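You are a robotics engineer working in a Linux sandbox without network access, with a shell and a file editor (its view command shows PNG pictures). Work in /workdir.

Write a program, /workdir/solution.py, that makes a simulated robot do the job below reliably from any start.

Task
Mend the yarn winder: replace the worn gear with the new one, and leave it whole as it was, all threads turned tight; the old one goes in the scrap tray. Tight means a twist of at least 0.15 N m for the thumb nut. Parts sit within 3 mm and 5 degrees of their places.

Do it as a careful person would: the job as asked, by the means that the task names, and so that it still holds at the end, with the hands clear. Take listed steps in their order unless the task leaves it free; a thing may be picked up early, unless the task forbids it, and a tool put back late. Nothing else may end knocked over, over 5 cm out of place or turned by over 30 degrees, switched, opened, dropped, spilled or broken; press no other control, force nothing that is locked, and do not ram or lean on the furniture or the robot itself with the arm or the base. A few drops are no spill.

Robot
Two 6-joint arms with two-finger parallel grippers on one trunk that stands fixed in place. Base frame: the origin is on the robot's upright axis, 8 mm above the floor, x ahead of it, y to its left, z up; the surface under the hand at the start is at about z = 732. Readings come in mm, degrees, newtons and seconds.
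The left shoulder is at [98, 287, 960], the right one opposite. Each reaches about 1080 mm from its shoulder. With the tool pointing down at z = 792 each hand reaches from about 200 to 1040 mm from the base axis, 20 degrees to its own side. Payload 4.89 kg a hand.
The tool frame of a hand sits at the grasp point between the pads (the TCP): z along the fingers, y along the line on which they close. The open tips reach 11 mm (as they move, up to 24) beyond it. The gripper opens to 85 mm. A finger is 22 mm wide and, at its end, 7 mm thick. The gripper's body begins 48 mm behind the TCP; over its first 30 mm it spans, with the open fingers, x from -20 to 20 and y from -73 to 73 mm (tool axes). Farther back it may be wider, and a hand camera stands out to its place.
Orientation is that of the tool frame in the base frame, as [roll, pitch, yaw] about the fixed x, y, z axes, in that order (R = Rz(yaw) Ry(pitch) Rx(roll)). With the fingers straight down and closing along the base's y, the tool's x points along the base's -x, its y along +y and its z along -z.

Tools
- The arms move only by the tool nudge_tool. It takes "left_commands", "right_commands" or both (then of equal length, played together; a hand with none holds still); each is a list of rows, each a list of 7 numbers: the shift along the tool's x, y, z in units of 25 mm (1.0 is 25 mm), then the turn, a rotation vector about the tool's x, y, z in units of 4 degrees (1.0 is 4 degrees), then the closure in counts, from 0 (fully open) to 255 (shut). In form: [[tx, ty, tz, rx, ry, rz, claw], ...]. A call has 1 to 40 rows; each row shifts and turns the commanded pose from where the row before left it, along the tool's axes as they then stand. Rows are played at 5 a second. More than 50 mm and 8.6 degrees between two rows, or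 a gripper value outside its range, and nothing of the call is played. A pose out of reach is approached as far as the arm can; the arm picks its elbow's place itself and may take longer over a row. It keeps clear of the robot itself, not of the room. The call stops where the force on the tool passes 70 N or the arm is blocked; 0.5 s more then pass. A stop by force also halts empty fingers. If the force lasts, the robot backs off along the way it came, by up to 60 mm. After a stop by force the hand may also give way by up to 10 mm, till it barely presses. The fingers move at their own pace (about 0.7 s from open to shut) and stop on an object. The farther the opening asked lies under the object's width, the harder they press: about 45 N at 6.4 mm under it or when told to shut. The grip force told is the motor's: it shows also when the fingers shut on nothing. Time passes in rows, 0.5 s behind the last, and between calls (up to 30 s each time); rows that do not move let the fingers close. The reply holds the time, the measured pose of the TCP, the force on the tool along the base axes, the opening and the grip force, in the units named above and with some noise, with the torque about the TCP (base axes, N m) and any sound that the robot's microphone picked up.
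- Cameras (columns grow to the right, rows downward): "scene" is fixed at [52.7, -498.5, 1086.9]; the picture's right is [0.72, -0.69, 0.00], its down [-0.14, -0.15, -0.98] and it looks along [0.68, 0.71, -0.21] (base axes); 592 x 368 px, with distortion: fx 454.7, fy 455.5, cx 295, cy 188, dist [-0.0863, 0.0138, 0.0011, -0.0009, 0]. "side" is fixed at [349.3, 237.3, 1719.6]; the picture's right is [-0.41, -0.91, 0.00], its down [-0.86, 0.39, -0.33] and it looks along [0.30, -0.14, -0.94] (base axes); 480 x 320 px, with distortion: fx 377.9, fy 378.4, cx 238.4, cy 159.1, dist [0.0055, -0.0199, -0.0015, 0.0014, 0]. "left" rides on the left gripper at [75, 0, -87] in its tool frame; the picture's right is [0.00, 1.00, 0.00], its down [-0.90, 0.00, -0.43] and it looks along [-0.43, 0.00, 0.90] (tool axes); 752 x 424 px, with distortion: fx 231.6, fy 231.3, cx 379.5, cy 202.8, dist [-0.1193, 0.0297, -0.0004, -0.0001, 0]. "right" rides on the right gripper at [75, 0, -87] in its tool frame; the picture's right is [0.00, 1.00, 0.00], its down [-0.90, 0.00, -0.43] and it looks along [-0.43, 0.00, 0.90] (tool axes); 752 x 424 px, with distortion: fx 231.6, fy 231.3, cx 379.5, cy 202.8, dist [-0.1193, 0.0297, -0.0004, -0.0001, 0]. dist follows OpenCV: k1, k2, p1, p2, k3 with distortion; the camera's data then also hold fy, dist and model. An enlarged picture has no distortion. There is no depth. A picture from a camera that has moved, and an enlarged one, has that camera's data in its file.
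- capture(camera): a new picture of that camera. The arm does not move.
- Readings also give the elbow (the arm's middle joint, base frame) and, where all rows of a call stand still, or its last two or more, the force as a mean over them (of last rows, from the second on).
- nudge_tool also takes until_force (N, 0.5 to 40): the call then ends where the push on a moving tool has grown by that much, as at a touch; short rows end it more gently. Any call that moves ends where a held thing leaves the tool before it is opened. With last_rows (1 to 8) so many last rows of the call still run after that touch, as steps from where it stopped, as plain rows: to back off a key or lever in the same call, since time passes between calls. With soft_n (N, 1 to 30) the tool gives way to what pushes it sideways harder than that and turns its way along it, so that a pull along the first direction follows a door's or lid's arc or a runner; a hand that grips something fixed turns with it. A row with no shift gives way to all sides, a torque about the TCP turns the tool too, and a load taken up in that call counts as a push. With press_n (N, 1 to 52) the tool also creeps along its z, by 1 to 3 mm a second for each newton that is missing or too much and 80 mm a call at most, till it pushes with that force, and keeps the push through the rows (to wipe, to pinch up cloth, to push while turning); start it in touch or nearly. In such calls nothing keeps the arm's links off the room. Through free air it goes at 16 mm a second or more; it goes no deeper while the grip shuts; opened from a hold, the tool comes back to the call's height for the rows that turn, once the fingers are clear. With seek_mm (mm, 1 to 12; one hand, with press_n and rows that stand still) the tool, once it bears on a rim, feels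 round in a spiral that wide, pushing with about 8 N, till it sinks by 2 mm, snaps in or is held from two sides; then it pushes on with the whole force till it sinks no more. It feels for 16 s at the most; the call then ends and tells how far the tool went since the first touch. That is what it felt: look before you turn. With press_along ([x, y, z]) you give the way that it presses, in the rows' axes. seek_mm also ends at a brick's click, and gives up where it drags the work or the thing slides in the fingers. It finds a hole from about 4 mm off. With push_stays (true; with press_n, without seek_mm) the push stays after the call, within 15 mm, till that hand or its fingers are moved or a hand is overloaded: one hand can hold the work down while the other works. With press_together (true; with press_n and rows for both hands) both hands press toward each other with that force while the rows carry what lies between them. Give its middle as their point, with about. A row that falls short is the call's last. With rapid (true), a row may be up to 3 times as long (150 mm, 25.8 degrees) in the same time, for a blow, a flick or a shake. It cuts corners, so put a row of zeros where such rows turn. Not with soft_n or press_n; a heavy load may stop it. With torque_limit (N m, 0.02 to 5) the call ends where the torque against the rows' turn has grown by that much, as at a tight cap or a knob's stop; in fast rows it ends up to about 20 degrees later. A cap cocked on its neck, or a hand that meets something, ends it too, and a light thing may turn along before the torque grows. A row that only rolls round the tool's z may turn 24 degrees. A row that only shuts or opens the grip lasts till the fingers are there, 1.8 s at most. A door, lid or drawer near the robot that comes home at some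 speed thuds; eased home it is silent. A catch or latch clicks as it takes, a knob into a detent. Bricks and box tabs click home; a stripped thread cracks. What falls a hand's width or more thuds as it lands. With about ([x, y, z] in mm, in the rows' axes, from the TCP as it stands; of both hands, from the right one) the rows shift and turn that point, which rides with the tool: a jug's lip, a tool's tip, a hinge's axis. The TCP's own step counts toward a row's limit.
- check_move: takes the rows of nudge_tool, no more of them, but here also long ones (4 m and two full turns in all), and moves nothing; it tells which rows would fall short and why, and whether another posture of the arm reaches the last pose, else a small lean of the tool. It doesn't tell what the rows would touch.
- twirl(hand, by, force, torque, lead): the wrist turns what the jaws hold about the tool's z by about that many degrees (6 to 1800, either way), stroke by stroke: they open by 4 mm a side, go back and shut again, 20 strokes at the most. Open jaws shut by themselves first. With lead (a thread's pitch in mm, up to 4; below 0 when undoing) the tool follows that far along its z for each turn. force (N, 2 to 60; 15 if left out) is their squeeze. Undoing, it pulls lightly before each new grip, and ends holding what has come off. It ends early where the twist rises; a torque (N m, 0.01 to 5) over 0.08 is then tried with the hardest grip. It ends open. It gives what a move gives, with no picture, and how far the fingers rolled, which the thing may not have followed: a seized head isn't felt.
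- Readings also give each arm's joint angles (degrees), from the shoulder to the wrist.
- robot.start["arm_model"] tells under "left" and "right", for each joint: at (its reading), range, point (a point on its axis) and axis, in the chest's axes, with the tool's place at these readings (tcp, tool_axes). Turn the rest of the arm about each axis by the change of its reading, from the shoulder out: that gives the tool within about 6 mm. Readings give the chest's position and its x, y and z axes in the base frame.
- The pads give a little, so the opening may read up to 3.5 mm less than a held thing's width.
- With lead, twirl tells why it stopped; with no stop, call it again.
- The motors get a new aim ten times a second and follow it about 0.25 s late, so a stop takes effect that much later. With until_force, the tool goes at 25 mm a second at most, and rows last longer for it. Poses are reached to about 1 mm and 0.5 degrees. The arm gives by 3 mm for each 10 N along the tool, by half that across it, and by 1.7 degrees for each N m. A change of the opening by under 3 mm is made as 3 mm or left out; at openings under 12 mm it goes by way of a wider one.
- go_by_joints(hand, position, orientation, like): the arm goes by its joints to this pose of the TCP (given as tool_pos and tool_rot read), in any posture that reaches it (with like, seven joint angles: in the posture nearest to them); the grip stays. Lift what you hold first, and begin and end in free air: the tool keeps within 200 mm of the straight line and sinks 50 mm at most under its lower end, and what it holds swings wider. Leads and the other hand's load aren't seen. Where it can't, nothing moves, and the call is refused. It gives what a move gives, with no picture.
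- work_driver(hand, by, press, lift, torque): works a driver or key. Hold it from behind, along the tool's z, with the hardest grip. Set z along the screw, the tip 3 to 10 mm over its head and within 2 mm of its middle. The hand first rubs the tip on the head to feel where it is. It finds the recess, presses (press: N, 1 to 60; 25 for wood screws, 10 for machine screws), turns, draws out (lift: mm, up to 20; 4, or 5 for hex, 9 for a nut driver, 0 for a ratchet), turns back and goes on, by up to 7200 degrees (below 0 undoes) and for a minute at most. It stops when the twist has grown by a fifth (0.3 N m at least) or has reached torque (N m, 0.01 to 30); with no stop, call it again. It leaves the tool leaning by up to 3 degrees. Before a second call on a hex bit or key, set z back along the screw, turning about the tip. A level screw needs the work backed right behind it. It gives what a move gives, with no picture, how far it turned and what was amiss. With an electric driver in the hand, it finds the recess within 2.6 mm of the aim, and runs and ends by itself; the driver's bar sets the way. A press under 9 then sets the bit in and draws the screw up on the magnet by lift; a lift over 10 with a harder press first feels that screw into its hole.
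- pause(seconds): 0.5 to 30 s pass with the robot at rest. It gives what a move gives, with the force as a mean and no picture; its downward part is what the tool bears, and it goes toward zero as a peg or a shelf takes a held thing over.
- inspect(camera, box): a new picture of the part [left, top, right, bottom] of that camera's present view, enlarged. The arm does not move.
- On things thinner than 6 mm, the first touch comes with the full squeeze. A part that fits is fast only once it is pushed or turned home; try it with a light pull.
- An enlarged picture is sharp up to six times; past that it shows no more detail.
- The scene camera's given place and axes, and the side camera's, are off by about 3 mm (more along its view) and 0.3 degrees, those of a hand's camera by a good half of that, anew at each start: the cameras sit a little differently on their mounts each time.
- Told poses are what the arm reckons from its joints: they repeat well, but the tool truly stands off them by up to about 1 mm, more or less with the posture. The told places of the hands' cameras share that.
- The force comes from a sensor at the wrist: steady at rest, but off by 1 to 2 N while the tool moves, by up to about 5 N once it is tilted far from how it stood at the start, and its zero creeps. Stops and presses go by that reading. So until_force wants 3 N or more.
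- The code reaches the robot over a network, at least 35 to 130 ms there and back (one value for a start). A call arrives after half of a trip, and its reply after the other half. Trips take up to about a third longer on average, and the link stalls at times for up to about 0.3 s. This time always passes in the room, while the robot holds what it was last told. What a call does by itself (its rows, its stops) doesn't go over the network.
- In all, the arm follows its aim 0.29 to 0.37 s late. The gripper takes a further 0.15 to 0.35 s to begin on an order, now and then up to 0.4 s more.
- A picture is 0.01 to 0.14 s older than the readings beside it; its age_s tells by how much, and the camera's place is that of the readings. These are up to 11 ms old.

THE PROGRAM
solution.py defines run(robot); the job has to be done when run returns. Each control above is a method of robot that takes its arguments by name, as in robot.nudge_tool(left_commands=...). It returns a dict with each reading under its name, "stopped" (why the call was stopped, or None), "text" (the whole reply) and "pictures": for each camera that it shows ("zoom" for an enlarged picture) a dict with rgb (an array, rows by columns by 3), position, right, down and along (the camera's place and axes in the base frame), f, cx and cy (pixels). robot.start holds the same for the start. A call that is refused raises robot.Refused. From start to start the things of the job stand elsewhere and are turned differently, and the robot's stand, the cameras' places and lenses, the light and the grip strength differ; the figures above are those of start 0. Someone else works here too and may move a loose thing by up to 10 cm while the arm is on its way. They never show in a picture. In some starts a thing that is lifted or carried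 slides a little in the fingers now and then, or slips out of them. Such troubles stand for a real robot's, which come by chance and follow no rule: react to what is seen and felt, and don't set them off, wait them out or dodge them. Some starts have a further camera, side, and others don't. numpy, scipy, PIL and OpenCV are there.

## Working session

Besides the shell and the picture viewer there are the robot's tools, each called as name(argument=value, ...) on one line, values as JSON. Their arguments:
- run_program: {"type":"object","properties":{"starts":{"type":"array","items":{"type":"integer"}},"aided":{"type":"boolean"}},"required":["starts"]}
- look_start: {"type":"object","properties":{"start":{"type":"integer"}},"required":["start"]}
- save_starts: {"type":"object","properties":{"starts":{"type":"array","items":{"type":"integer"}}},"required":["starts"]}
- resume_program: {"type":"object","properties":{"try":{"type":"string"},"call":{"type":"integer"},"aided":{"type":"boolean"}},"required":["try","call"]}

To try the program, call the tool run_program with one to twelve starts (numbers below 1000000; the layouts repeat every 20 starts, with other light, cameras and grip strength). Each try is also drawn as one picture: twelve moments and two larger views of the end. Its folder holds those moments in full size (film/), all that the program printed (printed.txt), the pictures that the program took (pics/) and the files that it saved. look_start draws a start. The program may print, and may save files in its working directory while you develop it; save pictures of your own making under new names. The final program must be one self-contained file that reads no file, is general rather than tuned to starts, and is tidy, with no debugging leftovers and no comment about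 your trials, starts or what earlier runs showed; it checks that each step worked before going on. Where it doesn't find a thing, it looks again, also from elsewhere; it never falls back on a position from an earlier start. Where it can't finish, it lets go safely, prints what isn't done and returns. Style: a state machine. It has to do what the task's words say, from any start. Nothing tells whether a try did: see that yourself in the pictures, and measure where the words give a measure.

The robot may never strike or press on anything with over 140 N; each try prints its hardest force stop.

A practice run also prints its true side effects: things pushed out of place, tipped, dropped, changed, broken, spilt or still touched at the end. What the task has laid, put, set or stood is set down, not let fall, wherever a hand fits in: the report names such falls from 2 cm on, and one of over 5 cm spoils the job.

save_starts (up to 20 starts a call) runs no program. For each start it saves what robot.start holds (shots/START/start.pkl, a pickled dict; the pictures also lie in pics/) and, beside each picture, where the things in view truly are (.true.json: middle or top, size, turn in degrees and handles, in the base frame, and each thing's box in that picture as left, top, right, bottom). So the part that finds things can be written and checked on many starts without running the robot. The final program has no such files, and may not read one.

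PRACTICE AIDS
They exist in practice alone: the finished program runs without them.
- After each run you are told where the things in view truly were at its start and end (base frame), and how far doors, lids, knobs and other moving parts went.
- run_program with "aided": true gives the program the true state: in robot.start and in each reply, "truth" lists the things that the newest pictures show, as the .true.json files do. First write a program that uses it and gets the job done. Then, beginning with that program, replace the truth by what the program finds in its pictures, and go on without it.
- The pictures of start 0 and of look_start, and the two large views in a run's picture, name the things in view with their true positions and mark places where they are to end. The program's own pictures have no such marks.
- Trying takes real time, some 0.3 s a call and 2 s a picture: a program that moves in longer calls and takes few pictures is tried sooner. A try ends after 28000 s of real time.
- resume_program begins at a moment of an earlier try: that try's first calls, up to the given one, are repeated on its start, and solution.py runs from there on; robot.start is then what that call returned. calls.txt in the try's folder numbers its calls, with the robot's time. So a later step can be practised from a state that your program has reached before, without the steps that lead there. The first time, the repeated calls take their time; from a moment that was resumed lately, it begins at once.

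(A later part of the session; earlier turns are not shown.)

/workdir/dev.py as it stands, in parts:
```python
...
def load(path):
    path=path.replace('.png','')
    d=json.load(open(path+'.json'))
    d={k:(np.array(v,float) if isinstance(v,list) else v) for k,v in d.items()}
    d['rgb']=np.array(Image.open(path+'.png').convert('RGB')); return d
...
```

```bash
cd /workdir && python3 -c "
import pickle,numpy as np
s=pickle.load(open('shots/9/start.pkl','rb'))
for k in ('left','right'):
    m=s['arm_model'][k]
    for kk,v in m.items(): print(k,kk,v)
"; sed -n 142,520p runs/010_start0/log.txt | cut -c1-175 | sed 's/stopped in row/stop/; s/the force on the tool changed by as much as was asked.*/TOUCH/' | head -260
```

```text
left at [5.46, 4.65, 0.01, 93.35, 98.01, 90.0, 5.46]
left range [[-170.0, 170.0], [-95.0, 112.0], [0.0, 0.0], [2.0, 164.0], [-66.0, 273.0], [-170.0, 170.0], [-175.0, 175.0]]
left point [[60.0, 420.0, 0.0], [46.9, 282.6, 0.0], [46.9, 282.6, 0.0], [93.6, 409.8, 423.6], [480.0, 372.8, 369.1], [467.9, 246.4, 369.1], [567.5, 236.9, 269.1]]
left axis [[0.0, 0.0, -1.0], [0.0952, 0.9955, 0.0], [0.0, 0.0, 0.0], [0.0952, 0.9955, 0.0], [-0.0952, -0.9955, 0.0], [0.9955, -0.0952, 0.0002], [-0.0002, 0.0001, 1.0]]
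left slides [False, False, False, False, False, False, False]
left tcp [567.5, 236.8, 127.0]
left tool_axes [[-1.0, 0.0, -0.0002], [0.0, 1.0, -0.0001], [0.0002, -0.0001, -1.0]]
right at [7.17, 11.06, 0.0, 92.61, 103.74, 90.0, 7.15]
right range [[-170.0, 170.0], [-95.0, 112.0], [0.0, 0.0], [2.0, 164.0], [-66.0, 273.0], [-170.0, 170.0], [-175.0, 175.0]]
right point [[60.0, -420.0, 0.0], [42.8, -283.1, 0.0], [42.8, -283.1, 0.0], [140.0, -402.9, 417.1], [517.9, -355.4, 324.5], [502.1, -229.4, 324.5], [601.4, -216.9, 224.6]]
right axis [[0.0, 0.0, 1.0], [-0.1247, 0.9922, 0.0], [0.0, 0.0, 0.0], [-0.1247, 0.9922, 0.0], [0.1247, -0.9922, 0.0], [-0.9922, -0.1247, -0.0013], [0.0013, 0.0002, -1.0]]
right slides [False, False, False, False, False, False, False]
right tcp [601.6, -216.8, 82.6]
right tool_axes [[-1.0, -0.0003, -0.0013], [-0.0003, 1.0, 0.0002], [0.0013, 0.0002, -1.0]]
     @98 find pts106 g1 span2 cpu0.0 (-194.9 -149.3 14.1|-0.5 0.2 0.4) score 0.70 other 0.00
     #99 l t252 n1 (-195.2 -150.9 37.7|0.6 -0.1 -0.1) w26.0 F [1.0, -0.3, 0.2] T 0.01  
   hold (-0.0 0.1 -29.3|-0.8 0.0 -0.0) frame change (0.0 0.0 0.0|0.0 0.0 0.0)
SET_DOWN  left thumb nut ASIDE t252
     #100 l t254 n7 (-195.3 -150.8 30.2|0.6 -0.1 -0.1) w26.0 F [1.2, -1.6, 0.4] T 0.03 {'until_force': 4} stop 6 (left hand): the force on the tool changed by as muc
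LET_GO  left thumb nut ASIDE t254
     #101 l t256 n3 (-194.9 -151.0 53.9|0.6 -0.1 -0.1) w37.6 F [1.1, -0.6, -0.7] T -0.01  
LOOK  left thumb nut ASIDE t256
     #102 l t257 n2 (-196.0 -150.3 59.2|0.2 0.2 -0.1) w59.6 F [1.0, -1.1, -0.5] T 0.0  
     @103 find pts106 g1 span20 cpu0.0 (-195.1 -150.4 0.7|0.0 0.0 0.0) score 0.87 other 0.00
NEXT_STEP  left thumb nut ASIDE t257
LOOK  gear cover ASIDE t257
     #104 l t260 n12 (0.9 0.0 113.0|-0.0 -0.0 -0.1) w45.6 F [0.5, -1.3, 0.7] T -0.02  
     @105 find pts248 g72 span20 cpu1.1 (-0.4 -0.3 43.4|-0.0 -0.0 -0.1) score 0.82 other 0.37
GRASP  gear cover ASIDE t260
     #106 l t262 n2 (-1.4 -0.3 99.8|-0.0 -0.1 -0.1) w23.6 F [0.5, -0.5, 1.1] T 0.01  
     #107 l t264 n5 (0.2 -0.3 76.0|-0.0 -0.0 -0.1) w23.6 F [0.5, -0.6, 0.8] T 0.03 {'until_force': 5} 
     @108 find pts248 g72 span3 cpu0.3 (-0.5 -0.2 43.4|-0.0 -0.0 -0.1) score 0.76 other 0.00
     #109 l t266 n1 (0.2 -0.3 76.2|-0.0 -0.0 -0.1) w23.6 F [0.2, -0.5, 0.9] T 0.03  
     #110 l t266 n1 (-1.3 -0.2 76.4|-0.0 -0.1 -0.1) w23.6 F [0.4, -0.6, 0.9] T 0.0  
     #111 l t267 n1 (-1.2 -0.2 76.3|-0.0 -0.0 -0.1) w23.6 F [0.6, -0.8, 0.8] T 0.0  
     #112 l t269 n1 (-0.5 0.0 76.2|0.0 -0.1 0.4) w12.0 F [0.2, -1.0, 1.0] T 0.0  
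DRAW_OFF  gear cover ASIDE t269
     #113 l t272 n10 (-0.5 -0.3 117.0|0.0 0.0 0.4) w12.0 F [-0.1, -0.8, -2.0] T -0.01 {'until_force': 20} 
CARRY  gear cover ASIDE t272
     #114 l t275 n11 (-0.3 -149.7 49.0|-0.2 -0.2 -0.1) w12.0 F [0.6, -0.6, -1.0] T 0.0  
ALIGN  gear cover ASIDE t275
     @115 find pts248 g45 span8 cpu0.3 (-0.1 -149.9 15.8|-0.2 -0.3 -0.4) score 0.84 other 0.00
     @115 find pts248 g72 span2 cpu0.3 (-0.1 -149.9 15.8|-0.2 -0.3 -0.4) score 0.84 other 0.00
     #116 l t276 n1 (-0.4 -149.3 40.5|0.1 0.2 -0.1) w12.0 F [0.7, -0.7, -1.3] T 0.0  
     #117 l t277 n1 (0.7 -150.2 42.0|0.1 0.2 -0.1) w12.0 F [0.2, -0.3, -1.1] T 0.0  
     #118 l t278 n1 (-0.2 -149.4 41.3|0.1 0.2 -0.1) w12.0 F [0.0, -0.7, -1.3] T 0.02  
   hold (0.0 -0.5 -33.3|-0.0 -0.1 -0.3) frame change (0.0 0.0 0.0|0.0 0.0 0.0)
SET_DOWN  gear cover ASIDE t278
     #119 l t280 n7 (-0.2 -149.4 33.7|0.1 0.1 0.0) w12.0 F [0.1, -0.6, -0.9] T 0.0 {'until_force': 4} stop 6 (left hand): the force on the tool changed by as much as
LET_GO  gear cover ASIDE t280
     #120 l t282 n4 (-0.2 -149.0 64.5|0.1 0.1 -0.1) w24.4 F [0.2, -0.8, 0.4] T -0.03  
LOOK  gear cover ASIDE t282
     #121 l t283 n2 (-0.6 -149.7 70.0|0.1 0.1 -0.1) w46.4 F [0.5, -1.0, -0.2] T -0.02  
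     @122 find pts248 g72 span20 cpu0.9 (0.0 -149.7 0.6|0.0 -0.0 -0.2) score 0.87 other 0.00
NEXT_STEP  gear cover ASIDE t283
LOOK  worn gear SCRAP t283
     #123 l t287 n14 (-397.1 -183.4 298.9|-0.2 -0.2 -0.1) w46.4 F [1.2, -1.9, 0.5] T -0.03  
     #124 r t292 n18 (9.3 0.3 97.2|-0.2 -0.0 -0.1) w54.4 F [-0.2, -0.5, 0.3] T 0.01  
     @125 find pts208 g4 span20 cpu0.2 (9.8 -0.2 18.3|0.0 0.0 5.6) score 0.62 other 0.00
GRASP  worn gear SCRAP t292
     #126 r t294 n3 (10.1 -0.2 70.6|-0.2 -0.0 -0.1) w32.4 F [-0.3, -0.7, 1.0] T 0.01  
     #127 r t295 n4 (10.1 -0.3 55.1|0.5 -0.0 -0.1) w32.4 F [0.2, -0.4, 0.8] T 0.02 {'until_force': 5} 
     @128 find pts208 g4 span3 cpu0.1 (10.1 -0.3 18.3|-0.0 -0.0 5.5) score 0.52 other 0.00
     #129 r t296 n1 (10.0 -0.1 55.1|-0.2 0.0 -0.1) w32.4 F [-0.4, -0.5, 0.4] T 0.02  
     #130 r t298 n1 (10.1 -0.1 55.1|-0.2 0.0 -0.1) w20.0 F [-0.4, -0.4, 0.5] T 0.01  
DRAW_OFF  worn gear SCRAP t298
     #131 r t300 n8 (10.2 -0.4 85.0|-0.3 0.0 -0.1) w20.0 F [0.1, -0.5, -0.7] T 0.0 {'until_force': 20} 
CARRY  worn gear SCRAP t300
     #132 r t305 n22 (278.3 90.7 70.9|0.1 -0.2 0.4) w20.0 F [-0.2, -0.3, 0.7] T 0.01  
ALIGN  worn gear SCRAP t305
     @133 find pts208 g45 span8 cpu0.3 (278.5 90.8 34.1|0.5 -0.3 6.1) score 0.57 other 0.00
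     @133 find pts208 g4 span2 cpu0.1 (278.5 91.0 33.9|0.6 -0.3 6.1) score 0.57 other 0.00
     @134 find pts80 g18 span110 cpu1.0 (280.3 88.9 -0.6|-0.0 -0.0 0.1) score 0.95 other 0.58
     #135 r t307 n1 (279.7 89.2 62.5|-0.3 0.2 -0.1) w20.0 F [-0.1, -0.5, 0.3] T 0.01  
   hold (-0.0 0.1 -37.0|0.5 -0.0 5.6) frame change (0.0 0.0 0.0|0.0 0.0 -0.0)
SET_DOWN  worn gear SCRAP t307
     #136 r t310 n12 (279.2 89.3 41.2|-0.3 0.1 -0.1) w20.0 F [-0.2, 0.0, 1.7] T 0.01 {'until_force': 4} stop 12 (right hand): the force on the tool changed by as muc
LET_GO  worn gear SCRAP t310
     #137 r t312 n3 (279.2 89.2 64.2|-0.2 0.2 -0.1) w31.6 F [-0.5, -0.5, 0.1] T 0.01  
LOOK  worn gear SCRAP t312
     #138 r t314 n4 (279.4 89.3 70.5|-0.5 0.0 -19.9) w53.6 F [-0.7, -0.1, -0.4] T -0.01  
     @139 find pts208 g4 span20 cpu0.2 (279.1 89.3 4.4|-0.0 -0.0 -9.4) score 0.65 other 0.00
NEXT_STEP  worn gear SCRAP t314
LOOK  new gear MOUNT t314
     #140 r t318 n15 (601.9 -208.5 300.1|0.2 -0.4 -0.2) w53.6 F [-0.1, 0.5, 0.4] T 0.01  
     #141 l t320 n11 (-225.0 42.9 66.5|-0.2 0.1 -0.1) w54.4 F [-0.2, -1.0, 0.2] T 0.0  
     @142 find pts208 g4 span20 cpu0.2 (-226.7 41.8 0.2|0.0 0.0 -3.2) score 0.91 other 0.00
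GRASP  new gear MOUNT t320
     #143 l t322 n2 (-226.9 41.8 51.4|0.2 -0.3 -0.1) w32.4 F [0.4, -0.7, 0.3] T 0.01  
     #144 l t323 n3 (-227.0 41.9 37.1|-0.1 0.1 -0.1) w32.4 F [0.4, -1.0, -0.1] T 0.01 {'until_force': 5} 
     @145 find pts208 g4 span3 cpu0.1 (-226.8 41.6 0.5|0.0 0.0 -3.2) score 0.83 other 0.00
     #146 l t325 n1 (-227.0 41.9 37.2|-0.1 0.1 -0.1) w18.4 F [0.4, -0.7, 0.1] T 0.0  
DRAW_OFF  new gear MOUNT t325
CARRY  new gear MOUNT t325
     #147 l t329 n16 (10.4 1.8 89.0|-0.1 0.2 -5.8) w18.4 F [0.2, -1.0, 0.8] T 0.01  
ALIGN  new gear MOUNT t329
     @148 find pts208 g45 span8 cpu0.3 (10.1 1.5 51.9|0.0 0.0 -8.7) score 0.80 other 0.00
     @148 find pts208 g4 span2 cpu0.1 (10.2 1.5 51.9|0.0 -0.0 -8.7) score 0.80 other 0.00
     #149 l t330 n1 (9.8 -0.1 81.4|-0.1 0.2 -6.4) w18.4 F [0.9, -1.7, 0.6] T 0.02  
     #150 l t331 n1 (10.6 0.8 82.4|-0.1 0.2 -6.4) w18.4 F [0.2, -1.2, 0.4] T 0.0  
     #151 l t332 n1 (9.6 -0.2 82.3|-0.1 0.2 -6.9) w18.4 F [0.8, -0.8, 0.3] T -0.01  
   hold (0.0 -0.2 -37.0|0.1 -0.2 -2.9) frame change (-0.5 -0.1 0.0|0.0 0.0 0.0)
SLIP_ON  new gear MOUNT t332
     #152 l t336 n14 (9.8 0.2 55.4|-0.1 0.2 -6.9) w18.4 F [0.9, -0.5, 0.5] T 0.01 {'until_force': 4} stop 13 (left hand): the force on the tool changed by as much as
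LET_GO  new gear MOUNT t336
     #153 l t337 n3 (9.8 -0.1 78.8|-0.1 0.2 -6.9) w32.4 F [1.0, -1.0, -0.4] T -0.02  
LOOK  new gear MOUNT t337
     #154 l t338 n2 (9.6 0.1 97.7|0.1 0.1 0.3) w54.4 F [0.2, -0.9, -0.6] T -0.02  
     @155 find pts208 g4 span20 cpu0.3 (9.7 -0.0 18.4|-0.0 0.0 -9.7) score 0.88 other 0.00
NEXT_STEP  new gear MOUNT t338
LOOK  gear cover MOUNT t338
     #156 l t341 n10 (-0.6 -150.0 71.1|0.0 -0.1 -0.3) w46.4 F [1.2, -0.7, 0.4] T 0.02  
     @157 find pts248 g72 span20 cpu1.0 (0.3 -149.8 0.5|0.0 -0.0 -0.2) score 0.86 other 0.00
GRASP  gear cover MOUNT t341
     #158 l t344 n2 (1.3 -149.8 56.3|0.0 -0.1 -0.3) w23.6 F [0.3, -0.8, 0.6] T 0.0  
     #159 l t346 n5 (-0.2 -149.8 33.2|0.0 -0.1 -0.3) w23.6 F [0.9, -1.1, 0.3] T 0.0 {'until_force': 5} 
     @160 find pts248 g72 span3 cpu0.3 (0.4 -149.7 0.5|-0.0 -0.0 -0.2) score 0.83 other 0.00
     #161 l t347 n1 (-0.1 -149.8 33.3|0.0 -0.1 -0.3) w23.6 F [1.1, -1.2, 0.3] T 0.0  
     #162 l t348 n1 (-0.1 -150.0 33.3|0.3 0.2 -0.3) w12.0 F [0.9, -1.7, 0.2] T 0.04  
DRAW_OFF  gear cover MOUNT t348
CARRY  gear cover MOUNT t348
     #163 l t351 n11 (-0.7 -0.4 119.4|0.1 0.3 0.2) w12.0 F [0.3, -0.8, -1.6] T 0.0  
ALIGN  gear cover MOUNT t351
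     @164 find pts248 g45 span8 cpu0.3 (-0.6 -0.4 85.8|-0.2 -0.1 0.2) score 0.84 other 0.00
     @164 find pts248 g72 span2 cpu0.3 (-0.6 -0.4 85.8|-0.2 -0.1 0.2) score 0.84 other 0.00
     #165 l t353 n1 (0.4 -0.2 112.8|0.1 0.3 -0.3) w12.0 F [0.6, -0.3, -1.8] T 0.03  
     #166 l t354 n1 (0.4 -0.1 112.3|0.8 0.3 0.3) w12.0 F [0.1, -0.8, -1.8] T 0.02  
     #167 l t355 n1 (-0.2 -0.7 112.3|0.1 0.3 -0.3) w12.0 F [1.2, -1.0, -1.9] T 0.0  
   hold (0.1 0.1 -33.4|-0.4 -0.4 -0.0) frame change (0.4 -0.2 -0.0|0.0 0.0 -0.0)
SLIP_ON  gear cover MOUNT t355
     #168 l t359 n18 (-0.1 0.2 76.8|0.1 0.2 -0.3) w12.0 F [0.5, -0.8, -1.2] T -0.01 {'until_force': 4} stop 18 (left hand): the force on the tool changed by as much 
LET_GO  gear cover MOUNT t359
     #169 l t361 n4 (-0.8 -0.6 107.2|0.1 0.2 -0.3) w24.4 F [0.6, -1.0, -0.1] T 0.0  
LOOK  gear cover MOUNT t361
     #170 l t362 n2 (0.4 0.7 113.7|0.1 0.2 -0.3) w46.4 F [0.1, -0.5, -0.2] T 0.0  
     @171 find pts248 g72 span20 cpu1.0 (-0.1 0.2 43.6|0.0 -0.0 -0.3) score 0.81 other 0.43
NEXT_STEP  gear cover MOUNT t362
LOOK  left thumb nut MOUNT t362
     #172 l t366 n12 (-194.8 -151.7 58.9|-0.0 -0.0 0.2) w60.4 F [-0.3, -0.4, 0.6] T -0.01  
     @173 find pts106 g1 span20 cpu0.0 (-195.1 -149.8 0.6|0.0 0.0 0.0) score 0.86 other 0.00
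GRASP  left thumb nut MOUNT t366
     #174 l t368 n2 (-195.1 -149.2 44.7|-0.1 -0.0 0.2) w38.4 F [0.2, -0.8, 0.6] T 0.01  
     #175 l t369 n4 (-195.3 -149.4 28.5|-0.1 -0.0 -0.3) w38.4 F [0.2, -1.0, 0.6] T 0.03 {'until_force': 5} 
     @176 find pts106 g1 span3 cpu0.0 (-195.3 -150.1 0.4|0.0 0.0 0.0) score 0.79 other 0.00
     #177 l t370 n1 (-194.7 -150.0 28.7|-0.1 -0.0 0.2) w38.4 F [0.3, -1.3, 1.0] T 0.0  
     #178 l t371 n1 (-195.8 -149.9 28.8|-0.1 -0.0 0.2) w38.4 F [0.7, -1.2, 0.5] T 0.0  
     #179 l t372 n1 (-195.4 -150.7 27.7|0.3 0.4 -0.3) w38.4 F [0.5, -0.9, 0.5] T 0.0  
     #180 l t373 n1 (-195.4 -150.8 27.7|0.3 0.4 -0.3) w26.0 F [0.5, -1.0, 0.5] T 0.0  
DRAW_OFF  left thumb nut MOUNT t373
CARRY  left thumb nut MOUNT t373
     #181 l t376 n12 (-125.6 -0.6 100.3|0.2 0.0 -0.4) w26.0 F [0.2, -0.5, 0.5] T 0.0  
ALIGN  left thumb nut MOUNT t376
     @182 find pts106 g45 span8 cpu0.2 (-125.7 0.1 73.1|-1.1 -0.4 -0.1) score 0.68 other 0.00
     @182 find pts106 g1 span2 cpu0.0 (-125.7 0.3 72.9|-1.1 -0.4 -0.1) score 0.68 other 0.00
     #183 l t378 n1 (-124.8 -0.9 90.7|1.2 0.4 -0.4) w26.0 F [1.0, -1.2, -0.6] T 0.01  
   hold (-0.1 0.7 -27.0|-1.3 -0.4 0.3) frame change (-0.5 0.1 0.0|0.0 0.0 0.0)
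SLIP_ON  left thumb nut MOUNT t378
     #184 l t379 n9 (-124.9 -1.5 83.8|1.1 0.4 -0.4) w26.0 F [0.8, -0.6, 0.7] T -0.01 {'until_force': 4} stop 5 (left hand): the force on the tool changed by as much 
LET_GO  left thumb nut MOUNT t379
     #185 l t381 n3 (-125.0 -1.4 107.5|1.1 0.4 -0.4) w37.6 F [1.1, -1.1, -0.2] T 0.0  
LOOK  left thumb nut MOUNT t381
     #186 l t382 n2 (-124.9 -0.2 115.3|0.3 0.3 0.2) w59.6 F [0.1, -0.8, -0.2] T -0.02  
     @187 find pts106 g1 span20 cpu0.0 (-125.1 0.1 56.7|0.0 0.0 0.0) score 0.85 other 0.00
GRASP  left thumb nut MOUNT t382
     #188 l t384 n2 (-124.8 -0.1 100.7|-0.1 -0.0 0.2) w37.6 F [1.1, -0.8, 1.0] T 0.0  
     #189 l t385 n4 (-125.4 0.5 84.3|-0.1 0.0 -0.3) w37.6 F [1.0, -0.6, 0.4] T 0.0 {'until_force': 5} 
     @190 find pts106 g1 span3 cpu0.0 (-125.0 -0.0 56.6|0.0 0.0 0.0) score 0.80 other 0.00
     #191 l t386 n1 (-125.3 -0.1 85.4|0.3 -0.4 0.2) w37.6 F [1.2, -0.4, 0.8] T -0.01  
     #192 l t387 n1 (-125.0 -0.1 84.0|-0.1 -0.0 0.2) w37.6 F [0.8, -0.6, 0.8] T -0.01  
     #193 l t389 n1 (-125.2 -0.1 84.1|-0.1 0.0 -0.3) w26.0 F [0.5, 0.3, 0.8] T 0.0  
SCREW_DOWN  left thumb nut MOUNT t389
     #194 l t392 n9 (-125.2 -0.5 83.9|0.3 0.0 120.2) w26.0 F [-0.2, -0.8, 2.4] T 0.01  
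     #195 l t395 n11 (-125.1 -0.5 83.0|-0.2 -0.1 -119.8) w26.0 F [0.3, -0.5, 2.6] T 0.03 {'torque_limit': 0.1} 
     #196 l t400 n15 (-124.8 -0.2 82.9|0.3 -0.0 119.9) w26.0 F [1.0, -0.2, 3.3] T 0.01  
     #197 l t404 n11 (-125.4 -0.1 81.8|-0.3 -0.4 -120.3) w26.0 F [-1.4, 1.2, 3.8] T 0.02 {'torque_limit': 0.1} 
     #198 l t408 n15 (-125.2 -0.2 81.6|0.2 0.2 120.4) w26.0 F [-0.4, -1.1, 2.7] T 0.0  
     #199 l t412 n11 (-125.0 -0.4 80.5|0.0 -0.1 -119.8) w26.0 F [-0.2, -1.0, 4.4] T 0.01 {'torque_limit': 0.1} 
     #200 l t417 n15 (-124.7 -0.1 80.8|0.2 0.1 120.3) w26.0 F [0.9, -0.4, 3.2] T -0.01  
     #201 l t420 n11 (-125.1 -0.1 79.8|-0.2 -0.0 -120.0) w26.0 F [-2.5, 1.9, 3.8] T 0.04 {'torque_limit': 0.1} 
     #202 l t425 n15 (-124.8 -0.1 79.7|0.3 0.1 120.2) w26.0 F [0.7, -1.0, 3.1] T 0.0  
     #203 l t429 n11 (-125.1 -0.4 78.3|-0.1 -0.0 -120.0) w26.0 F [0.3, -0.4, 3.4] T 0.03 {'torque_limit': 0.1} 
     #204 l t434 n15 (-124.6 -0.1 78.2|0.1 0.2 120.1) w26.0 F [-0.4, 0.2, 2.9] T -0.01  
     #205 l t437 n11 (-125.4 -0.1 77.3|0.0 -0.2 -120.0) w26.0 F [-1.5, 1.8, 3.6] T 0.0 {'torque_limit': 0.1} 
     #206 l t442 n15 (-124.7 -0.0 77.4|0.4 0.2 120.3) w26.0 F [0.7, -0.8, 3.3] T 0.02  
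     #207 l t445 n11 (-125.5 -0.3 76.5|-0.2 -0.3 -120.1) w26.0 F [-0.2, -0.9, 3.0] T 0.01 {'torque_limit': 0.1} 
     #208 l t450 n15 (-124.7 -0.2 76.3|0.3 0.2 120.4) w26.0 F [-0.6, -0.1, 3.5] T -0.01  
     #209 l t453 n11 (-125.3 -0.2 75.4|-0.3 -0.1 -120.0) w26.0 F [-2.5, 1.4, 3.3] T 0.03 {'torque_limit': 0.1} 
     #210 l t458 n15 (-124.5 -0.1 75.4|0.1 -0.0 120.1) w26.0 F [-0.1, -0.3, 2.5] T -0.02  
     #211 l t461 n11 (-125.3 -0.2 74.3|-0.2 -0.3 -119.8) w25.6 F [-2.5, 0.4, 3.5] T 0.09 {'torque_limit': 0.1} 
     #212 l t466 n15 (-124.7 -0.3 73.9|0.2 0.0 120.1) w25.6 F [0.6, -1.0, 3.2] T -0.03  
     #213 l t467 n11 (-125.3 -0.3 73.3|0.1 0.0 102.9) w25.2 F [-0.3, 0.2, 1.1] T -0.11 {'torque_limit': 0.1} stop 3 (left hand): the torque grew by the amount asked
TIGHTEN  left thumb nut MOUNT t467
     #214 l t470 n9 (-125.3 -0.3 73.2|0.0 -0.0 2.2) w34.8 F [0.4, -0.1, 0.8] T -0.01  
     #215 l t472 n2 (-125.3 -0.3 73.3|0.0 0.0 2.3) w25.6 F [0.4, -0.4, 1.3] T 0.07  
     #216 l t475 n39 (-125.3 -0.3 73.3|-0.1 -0.1 -2.3) w25.6 F [0.7, -0.7, 0.8] T -0.02 {'torque_limit': 0.12000000000000001} stop 12 (left hand): the torque grew by
     #217 l t476 n3 (-125.3 -0.3 73.3|-0.1 -0.1 -2.1) w25.6 F [0.4, -0.7, 1.0] T 0.11  
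     #218 l t477 n39 (-125.3 -0.3 73.3|0.0 -0.2 -2.5) w25.6 F [0.2, -1.1, 1.4] T 0.06 {'torque_limit': 0.08000000000000002} stop 4 (left hand): the torque grew by th
     #219 l t478 n3 (-125.3 -0.3 73.3|-0.1 -0.2 -2.4) w25.6 F [0.4, -0.5, 0.6] T 0.07  
     #220 l t480 n39 (-125.3 -0.3 73.3|0.0 -0.2 -2.5) w25.6 F [0.7, -0.7, 0.8] T -0.1 {'torque_limit': 0.12000000000000001} stop 4 (left hand): the torque grew by th
     #221 l t481 n3 (-125.3 -0.3 73.3|-0.0 -0.2 -2.4) w25.6 F [1.0, -0.4, 0.6] T -0.03  
LET_GO  left thumb nut MOUNT t481
     #222 l t483 n3 (-125.3 -0.5 97.3|-0.0 -0.2 -2.4) w38.4 F [0.6, -0.4, -0.1] T 0.0  
LOOK  left thumb nut MOUNT t483
     #223 l t484 n2 (-125.2 -0.3 106.9|-0.1 -0.2 -0.3) w60.4 F [0.9, -1.1, 0.5] T -0.03  
     @224 find pts106 g1 span20 cpu0.0 (-125.1 -0.1 49.2|0.0 0.0 0.0) score 0.81 other 0.00
GRASP  left thumb nut MOUNT t484
     #225 l t486 n2 (-124.5 0.2 93.4|0.2 0.2 0.2) w38.4 F [0.8, -0.9, 1.1] T -0.02  
     #226 l t487 n4 (-125.0 0.1 76.8|0.1 0.1 0.2) w38.4 F [0.4, -0.7, 1.1] T 0.01 {'until_force': 5} 
     @227 find pts106 g1 span3 cpu0.0 (-125.4 -0.3 49.3|0.0 0.0 0.0) score 0.77 other 0.00
     #228 l t488 n1 (-125.6 -0.7 78.0|-0.2 -0.2 -0.3) w38.4 F [0.1, -0.8, 0.8] T 0.01  
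     #229 l t489 n1 (-125.8 -0.7 76.9|0.1 0.1 0.2) w38.4 F [0.5, -1.1, 0.7] T 0.0  
     #230 l t490 n1 (-125.0 -0.1 77.2|0.1 0.1 0.2) w38.4 F [0.6, -1.2, 0.3] T 0.01  
     #231 l t491 n1 (-125.0 -0.2 78.0|-0.2 -0.2 0.3) w25.6 F [0.8, -0.9, 0.0] T -0.09  
SCREW_DOWN  left thumb nut MOUNT t491
     #232 l t495 n9 (-125.0 -0.4 77.6|0.2 0.3 119.6) w25.6 F [-2.2, -2.8, 2.6] T 0.03  
     #233 l t496 n11 (-125.2 -0.4 77.4|0.2 0.4 118.7) w25.6 F [-0.2, -1.8, 1.1] T -0.1 {'torque_limit': 0.1} stop 2 (left hand): the torque grew by the amount asked
TIGHTEN  left thumb nut MOUNT t496
     #234 l t499 n10 (-125.3 -0.3 77.5|-0.4 0.1 0.7) w35.2 F [1.0, -1.0, 0.9] T -0.01  
     #235 l t500 n2 (-125.2 -0.4 77.5|-0.4 0.0 0.8) w25.6 F [0.3, -1.9, 0.9] T 0.1  
     #236 l t502 n39 (-125.2 -0.4 77.5|-0.4 -0.1 0.7) w25.6 F [0.8, -1.7, 1.0] T -0.15 {'torque_limit': 0.09000000000000001} stop 3 (left hand): the torque grew by t
     #237 l t503 n3 (-125.2 -0.4 77.4|-0.4 -0.1 0.9) w25.6 F [0.3, -0.5, 1.0] T 0.22  
LET_GO  left thumb nut MOUNT t503
     #238 l t505 n3 (-125.1 -0.1 101.4|-0.4 -0.2 0.9) w38.4 F [0.9, -0.4, 0.0] T -0.01  
LOOK  left thumb nut MOUNT t505
     #239 l t506 n2 (-125.2 -0.3 106.9|0.0 0.2 -0.1) w60.4 F [1.0, -1.5, -0.2] T 0.0  
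     @240 find pts106 g1 span20 cpu0.0 (-125.0 -0.1 49.1|0.0 0.0 0.0) score 0.81 other 0.00
NEXT_STEP  left thumb nut MOUNT t506
LOOK  hand wheel MOUNT t506
     #241 l t509 n9 (-224.2 -60.4 78.3|-0.1 -0.0 -0.1) w60.4 F [1.0, -0.8, 0.8] T 0.0  
     @242 find pts160 g30 span20 cpu0.7 (-224.2 -59.7 0.2|0.0 -0.0 -0.2) score 0.89 other 0.00
GRASP  hand wheel MOUNT t509
     #243 l t511 n2 (-224.9 -59.1 64.3|-0.1 -0.0 -0.1) w40.4 F [0.0, -0.7, 0.3] T -0.02  
     #244 l t513 n6 (-223.9 -59.8 35.4|-0.1 -0.0 -0.1) w40.4 F [0.9, -1.2, 1.0] T -0.02 {'until_force': 5} 
     @245 find pts160 g30 span3 cpu0.2 (-224.4 -60.0 0.1|0.0 -0.0 -0.1) score 0.88 other 0.00
     #246 l t514 n1 (-223.9 -59.8 35.5|-0.1 0.0 -0.6) w40.4 F [1.4, -1.3, 1.1] T -0.01  
     #247 l t515 n1 (-225.2 -60.6 34.4|0.4 -0.1 -0.2) w40.4 F [1.0, -1.1, 1.5] T 0.01  
     #248 l t516 n1 (-224.6 -59.8 35.5|0.4 0.0 -0.2) w40.4 F [0.5, -0.9, 0.7] T 0.03  
     #249 l t517 n1 (-224.6 -59.6 35.6|0.1 0.3 -0.2) w28.0 F [0.9, -1.1, 0.8] T 0.01  
DRAW_OFF  hand wheel MOUNT t517
CARRY  hand wheel MOUNT t517
     #250 l t521 n13 (-53.4 0.3 123.4|-0.2 0.0 -0.2) w28.0 F [0.7, -0.9, -0.7] T 0.0  
ALIGN  hand wheel MOUNT t521
     @251 find pts160 g45 span8 cpu0.3 (-53.4 -0.2 87.9|-0.4 -0.5 -0.1) score 0.83 other 0.00
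     @251 find pts160 g30 span2 cpu0.2 (-53.4 -0.2 87.9|-0.1 0.6 131.9) score 0.85 other 0.00
     #252 l t526 n18 (-54.3 0.6 114.2|-0.0 0.7 -132.2) w28.0 F [1.1, -0.4, 0.2] T 0.0  
     #253 l t526 n1 (-53.6 -0.2 114.0|0.0 0.2 -132.2) w28.0 F [1.4, -0.2, 0.3] T -0.02  
   hold (0.1 -0.5 -35.4|-0.2 0.4 132.1) frame change (0.5 0.0 0.0|0.0 0.0 0.0)
SLIP_ON  hand wheel MOUNT t526
     #254 l t528 n15 (-53.8 -0.5 108.3|0.0 0.1 -132.2) w28.0 F [-0.5, -0.3, -0.6] T 0.0 {'until_force': 4} stop 5 (left hand): the force on the tool changed by as mu
     #255 l t537 n3 (-54.4 -0.7 86.7|0.2 0.4 -132.3) w28.0 F [0.5, -1.4, 1.4] T 0.01 {'press_n': 8, 'seek_mm': 4} the left tool went since the first touch: [-0.1, 0.6, 0.1] | 
     #256 l t538 n4 (-54.4 -0.7 86.7|0.2 0.4 -132.3) w28.0 F [1.4, -1.1, 1.0] T 0.02 {'until_force': 4} stop 3 (left hand): the force on the tool changed by as much 
PRESS_HOME  hand wheel MOUNT t538
     #257 l t540 n2 (-54.3 -0.7 86.6|0.1 0.4 -132.3) w28.0 F [-0.2, -1.0, 7.1] T 0.02  
     #258 l t541 n2 (-54.1 -0.6 86.5|0.1 0.4 -132.3) w28.0 F [-2.5, 0.0, 14.1] T 0.02  
     #259 l t542 n2 (-54.1 -0.6 86.4|0.2 0.4 -132.3) w28.0 F [-5.9, -1.1, 21.1] T 0.02  
     #260 l t543 n2 (-54.3 -1.0 85.4|0.2 0.3 -132.3) w28.0 F [-7.4, -0.2, 25.8] T 0.01  heard: snap
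LET_GO  hand wheel MOUNT t543
     #261 l t544 n2 (-54.3 -1.0 85.4|0.2 0.3 -132.3) w28.0 F [-2.6, -1.9, 7.5] T -0.01  
     #262 l t546 n4 (-54.7 -0.4 119.1|0.1 0.4 -132.3) w40.0 F [0.3, 0.1, 0.2] T -0.02  
LOOK  hand wheel MOUNT t546
     #263 l t552 n23 (-54.9 0.1 127.7|-0.1 -0.2 -0.4) w62.0 F [0.6, -1.1, 0.6] T 0.02  
     @264 find pts160 g30 span20 cpu0.7 (-54.4 0.2 50.1|-0.0 0.0 -132.9) score 0.79 other 0.00
NEXT_STEP  hand wheel MOUNT t552
LOOK  right thumb nut MOUNT t552
     #265 l t556 n14 (285.9 -28.9 58.5|-0.2 0.1 0.2) w62.0 F [0.2, -0.8, 0.3] T 0.0  
     @266 find pts106 g1 span20 cpu0.0 (285.6 -29.8 0.5|0.0 0.0 0.0) score 0.84 other 0.00
GRASP  right thumb nut MOUNT t556
     #267 l t558 n2 (286.4 -29.7 44.8|0.1 -0.2 0.2) w38.0 F [0.6, -1.0, 0.3] T 0.02  
     #268 l t559 n4 (285.4 -29.7 27.9|0.1 -0.2 -0.3) w38.0 F [0.9, -0.6, 0.6] T 0.03 {'until_force': 5} 
     @269 find pts106 g1 span3 cpu0.0 (285.5 -29.6 0.2|0.0 0.0 0.0) score 0.79 other 0.00
     #270 l t561 n1 (285.3 -29.8 27.9|-0.3 0.1 -0.3) w26.0 F [1.0, -0.5, 0.3] T 0.03  
DRAW_OFF  right thumb nut MOUNT t561
CARRY  right thumb nut MOUNT t561
     #271 l t564 n12 (124.2 -0.3 100.3|0.0 0.3 -0.3) w26.0 F [0.4, -0.5, 0.3] T -0.01  
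```

```bash
cd /workdir && ls runs; cat exp1.py | head -60; ls runs/010_start0; cat runs/010_start0/*.txt | grep -v '^ ' | tail -5 | cut -c1-200
```

```text
002_start0
003_start0
004_start0
005_start0
006_start0
007_start0
008_start0
009_start1
009_start10
009_start13
009_start17
009_start2
009_start3
009_start4
009_start9
010_start0
010_start9
def run(robot):
    robot.start = robot.pause(seconds=0.5)
    A,W,R,yaw,snap = setup0(robot); A.claw=255
    def tr(names):
        r=robot.inspect(camera='side', box=[135, 110, 310, 220])
        print('   truth',[(t['name'],t['centre'],t['yaw'],t['tilt']) for t in r['truth'] if 'centre' in t and t['name'] in names])
    def still(n,**kw):
        A.send([[0,0,0,0,0,0,A.claw]]*n,**kw); A.sync(); extra(A.last)
    A.move(W(-125,2.5,92),still=2); A.move(W(-125,2.5,80),step=2,until_force=4); A.show('touch')
    still(3,press_n=8,seek_mm=4); A.show('seek'); snap(A.p+[0,0,-20],35,['thumb nut'])
    still(5,press_n=10); A.show('press'); tr(['thumb nut'])
    # own strokes
    def roll(deg,dz,**kw):
        n=int(np.ceil(abs(deg)/20)); A.send([[0,0,dz/n/25,0,0,deg/n/4,A.claw]]*n,**kw); 
    try:
        roll(120,0.4,torque_limit=0.2); A.show('roll'); extra(A.last)
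    except robot.Refused as e:
        print('refused',e); roll(120,0,torque_limit=0.2); A.show('roll0'); extra(A.last)
    tr(['thumb nut'])
    for k in range(3):
        A.grip(34); roll(-240,0); A.grip(0); A.show('regrip')
        roll(240,0,torque_limit=0.2,press_n=4); A.show('roll'); extra(A.last); tr(['thumb nut'])
    A.grip(34); roll(-120,0); A.sync()
    for k in range(4):
        r=A.last=robot.twirl(hand='left',by=1800,force=15,torque=0.25,lead=1.25); extra(r); A.sync(); A.show(); tr(['thumb nut'])
        if r['stopped']: break
    A.claw=counts(38); A.move(A.p,R); A.grip(0); A.show('regrip')
    for k in range(5):
        roll(2,0); A.show('extra'); extra(A.last)
    tr(['thumb nut'])
    A.grip(40); A.sync(); A.move(W(-125,0,200),R)
    for name,u,zg,w,foot in (('hand wheel',-54,85,28,50),('winding cone',54,122,28,50)):
        A.move(W(u,-130,200),R,w=55); A.move(W(u,-130,zg-foot),step=25,still=3); A.grip(0); A.show('grip')
        A.move(W(u,-130,zg+50)); A.move(W(u,0,zg+50)); A.move(W(u,2.5,zg+30),still=2);
        A.move(W(u,2.5,zg-5),step=2,until_force=4); A.show('touch')
        still(3,press_n=8,seek_mm=4); A.show('seek'); snap(A.p+[0,0,-20],45,[name])
        for f in (8,15,25,35,45,52):
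            still(8,press_n=f); A.show(f'press {f}'); tr([name])
        A.grip(55); A.show('open'); A.move(W(u,0,200)); tr([name])
calls.txt
film
film.png
log.txt
pics
pics.pkl
printed.txt
solution.py
LOOK  winding cone MOUNT t788
NEXT_STEP  winding cone MOUNT t789
FINAL_CHECK  winding cone MOUNT t789
The winder is mended, and the worn gear is in the scrap tray.
t 802.9 calls 403
```

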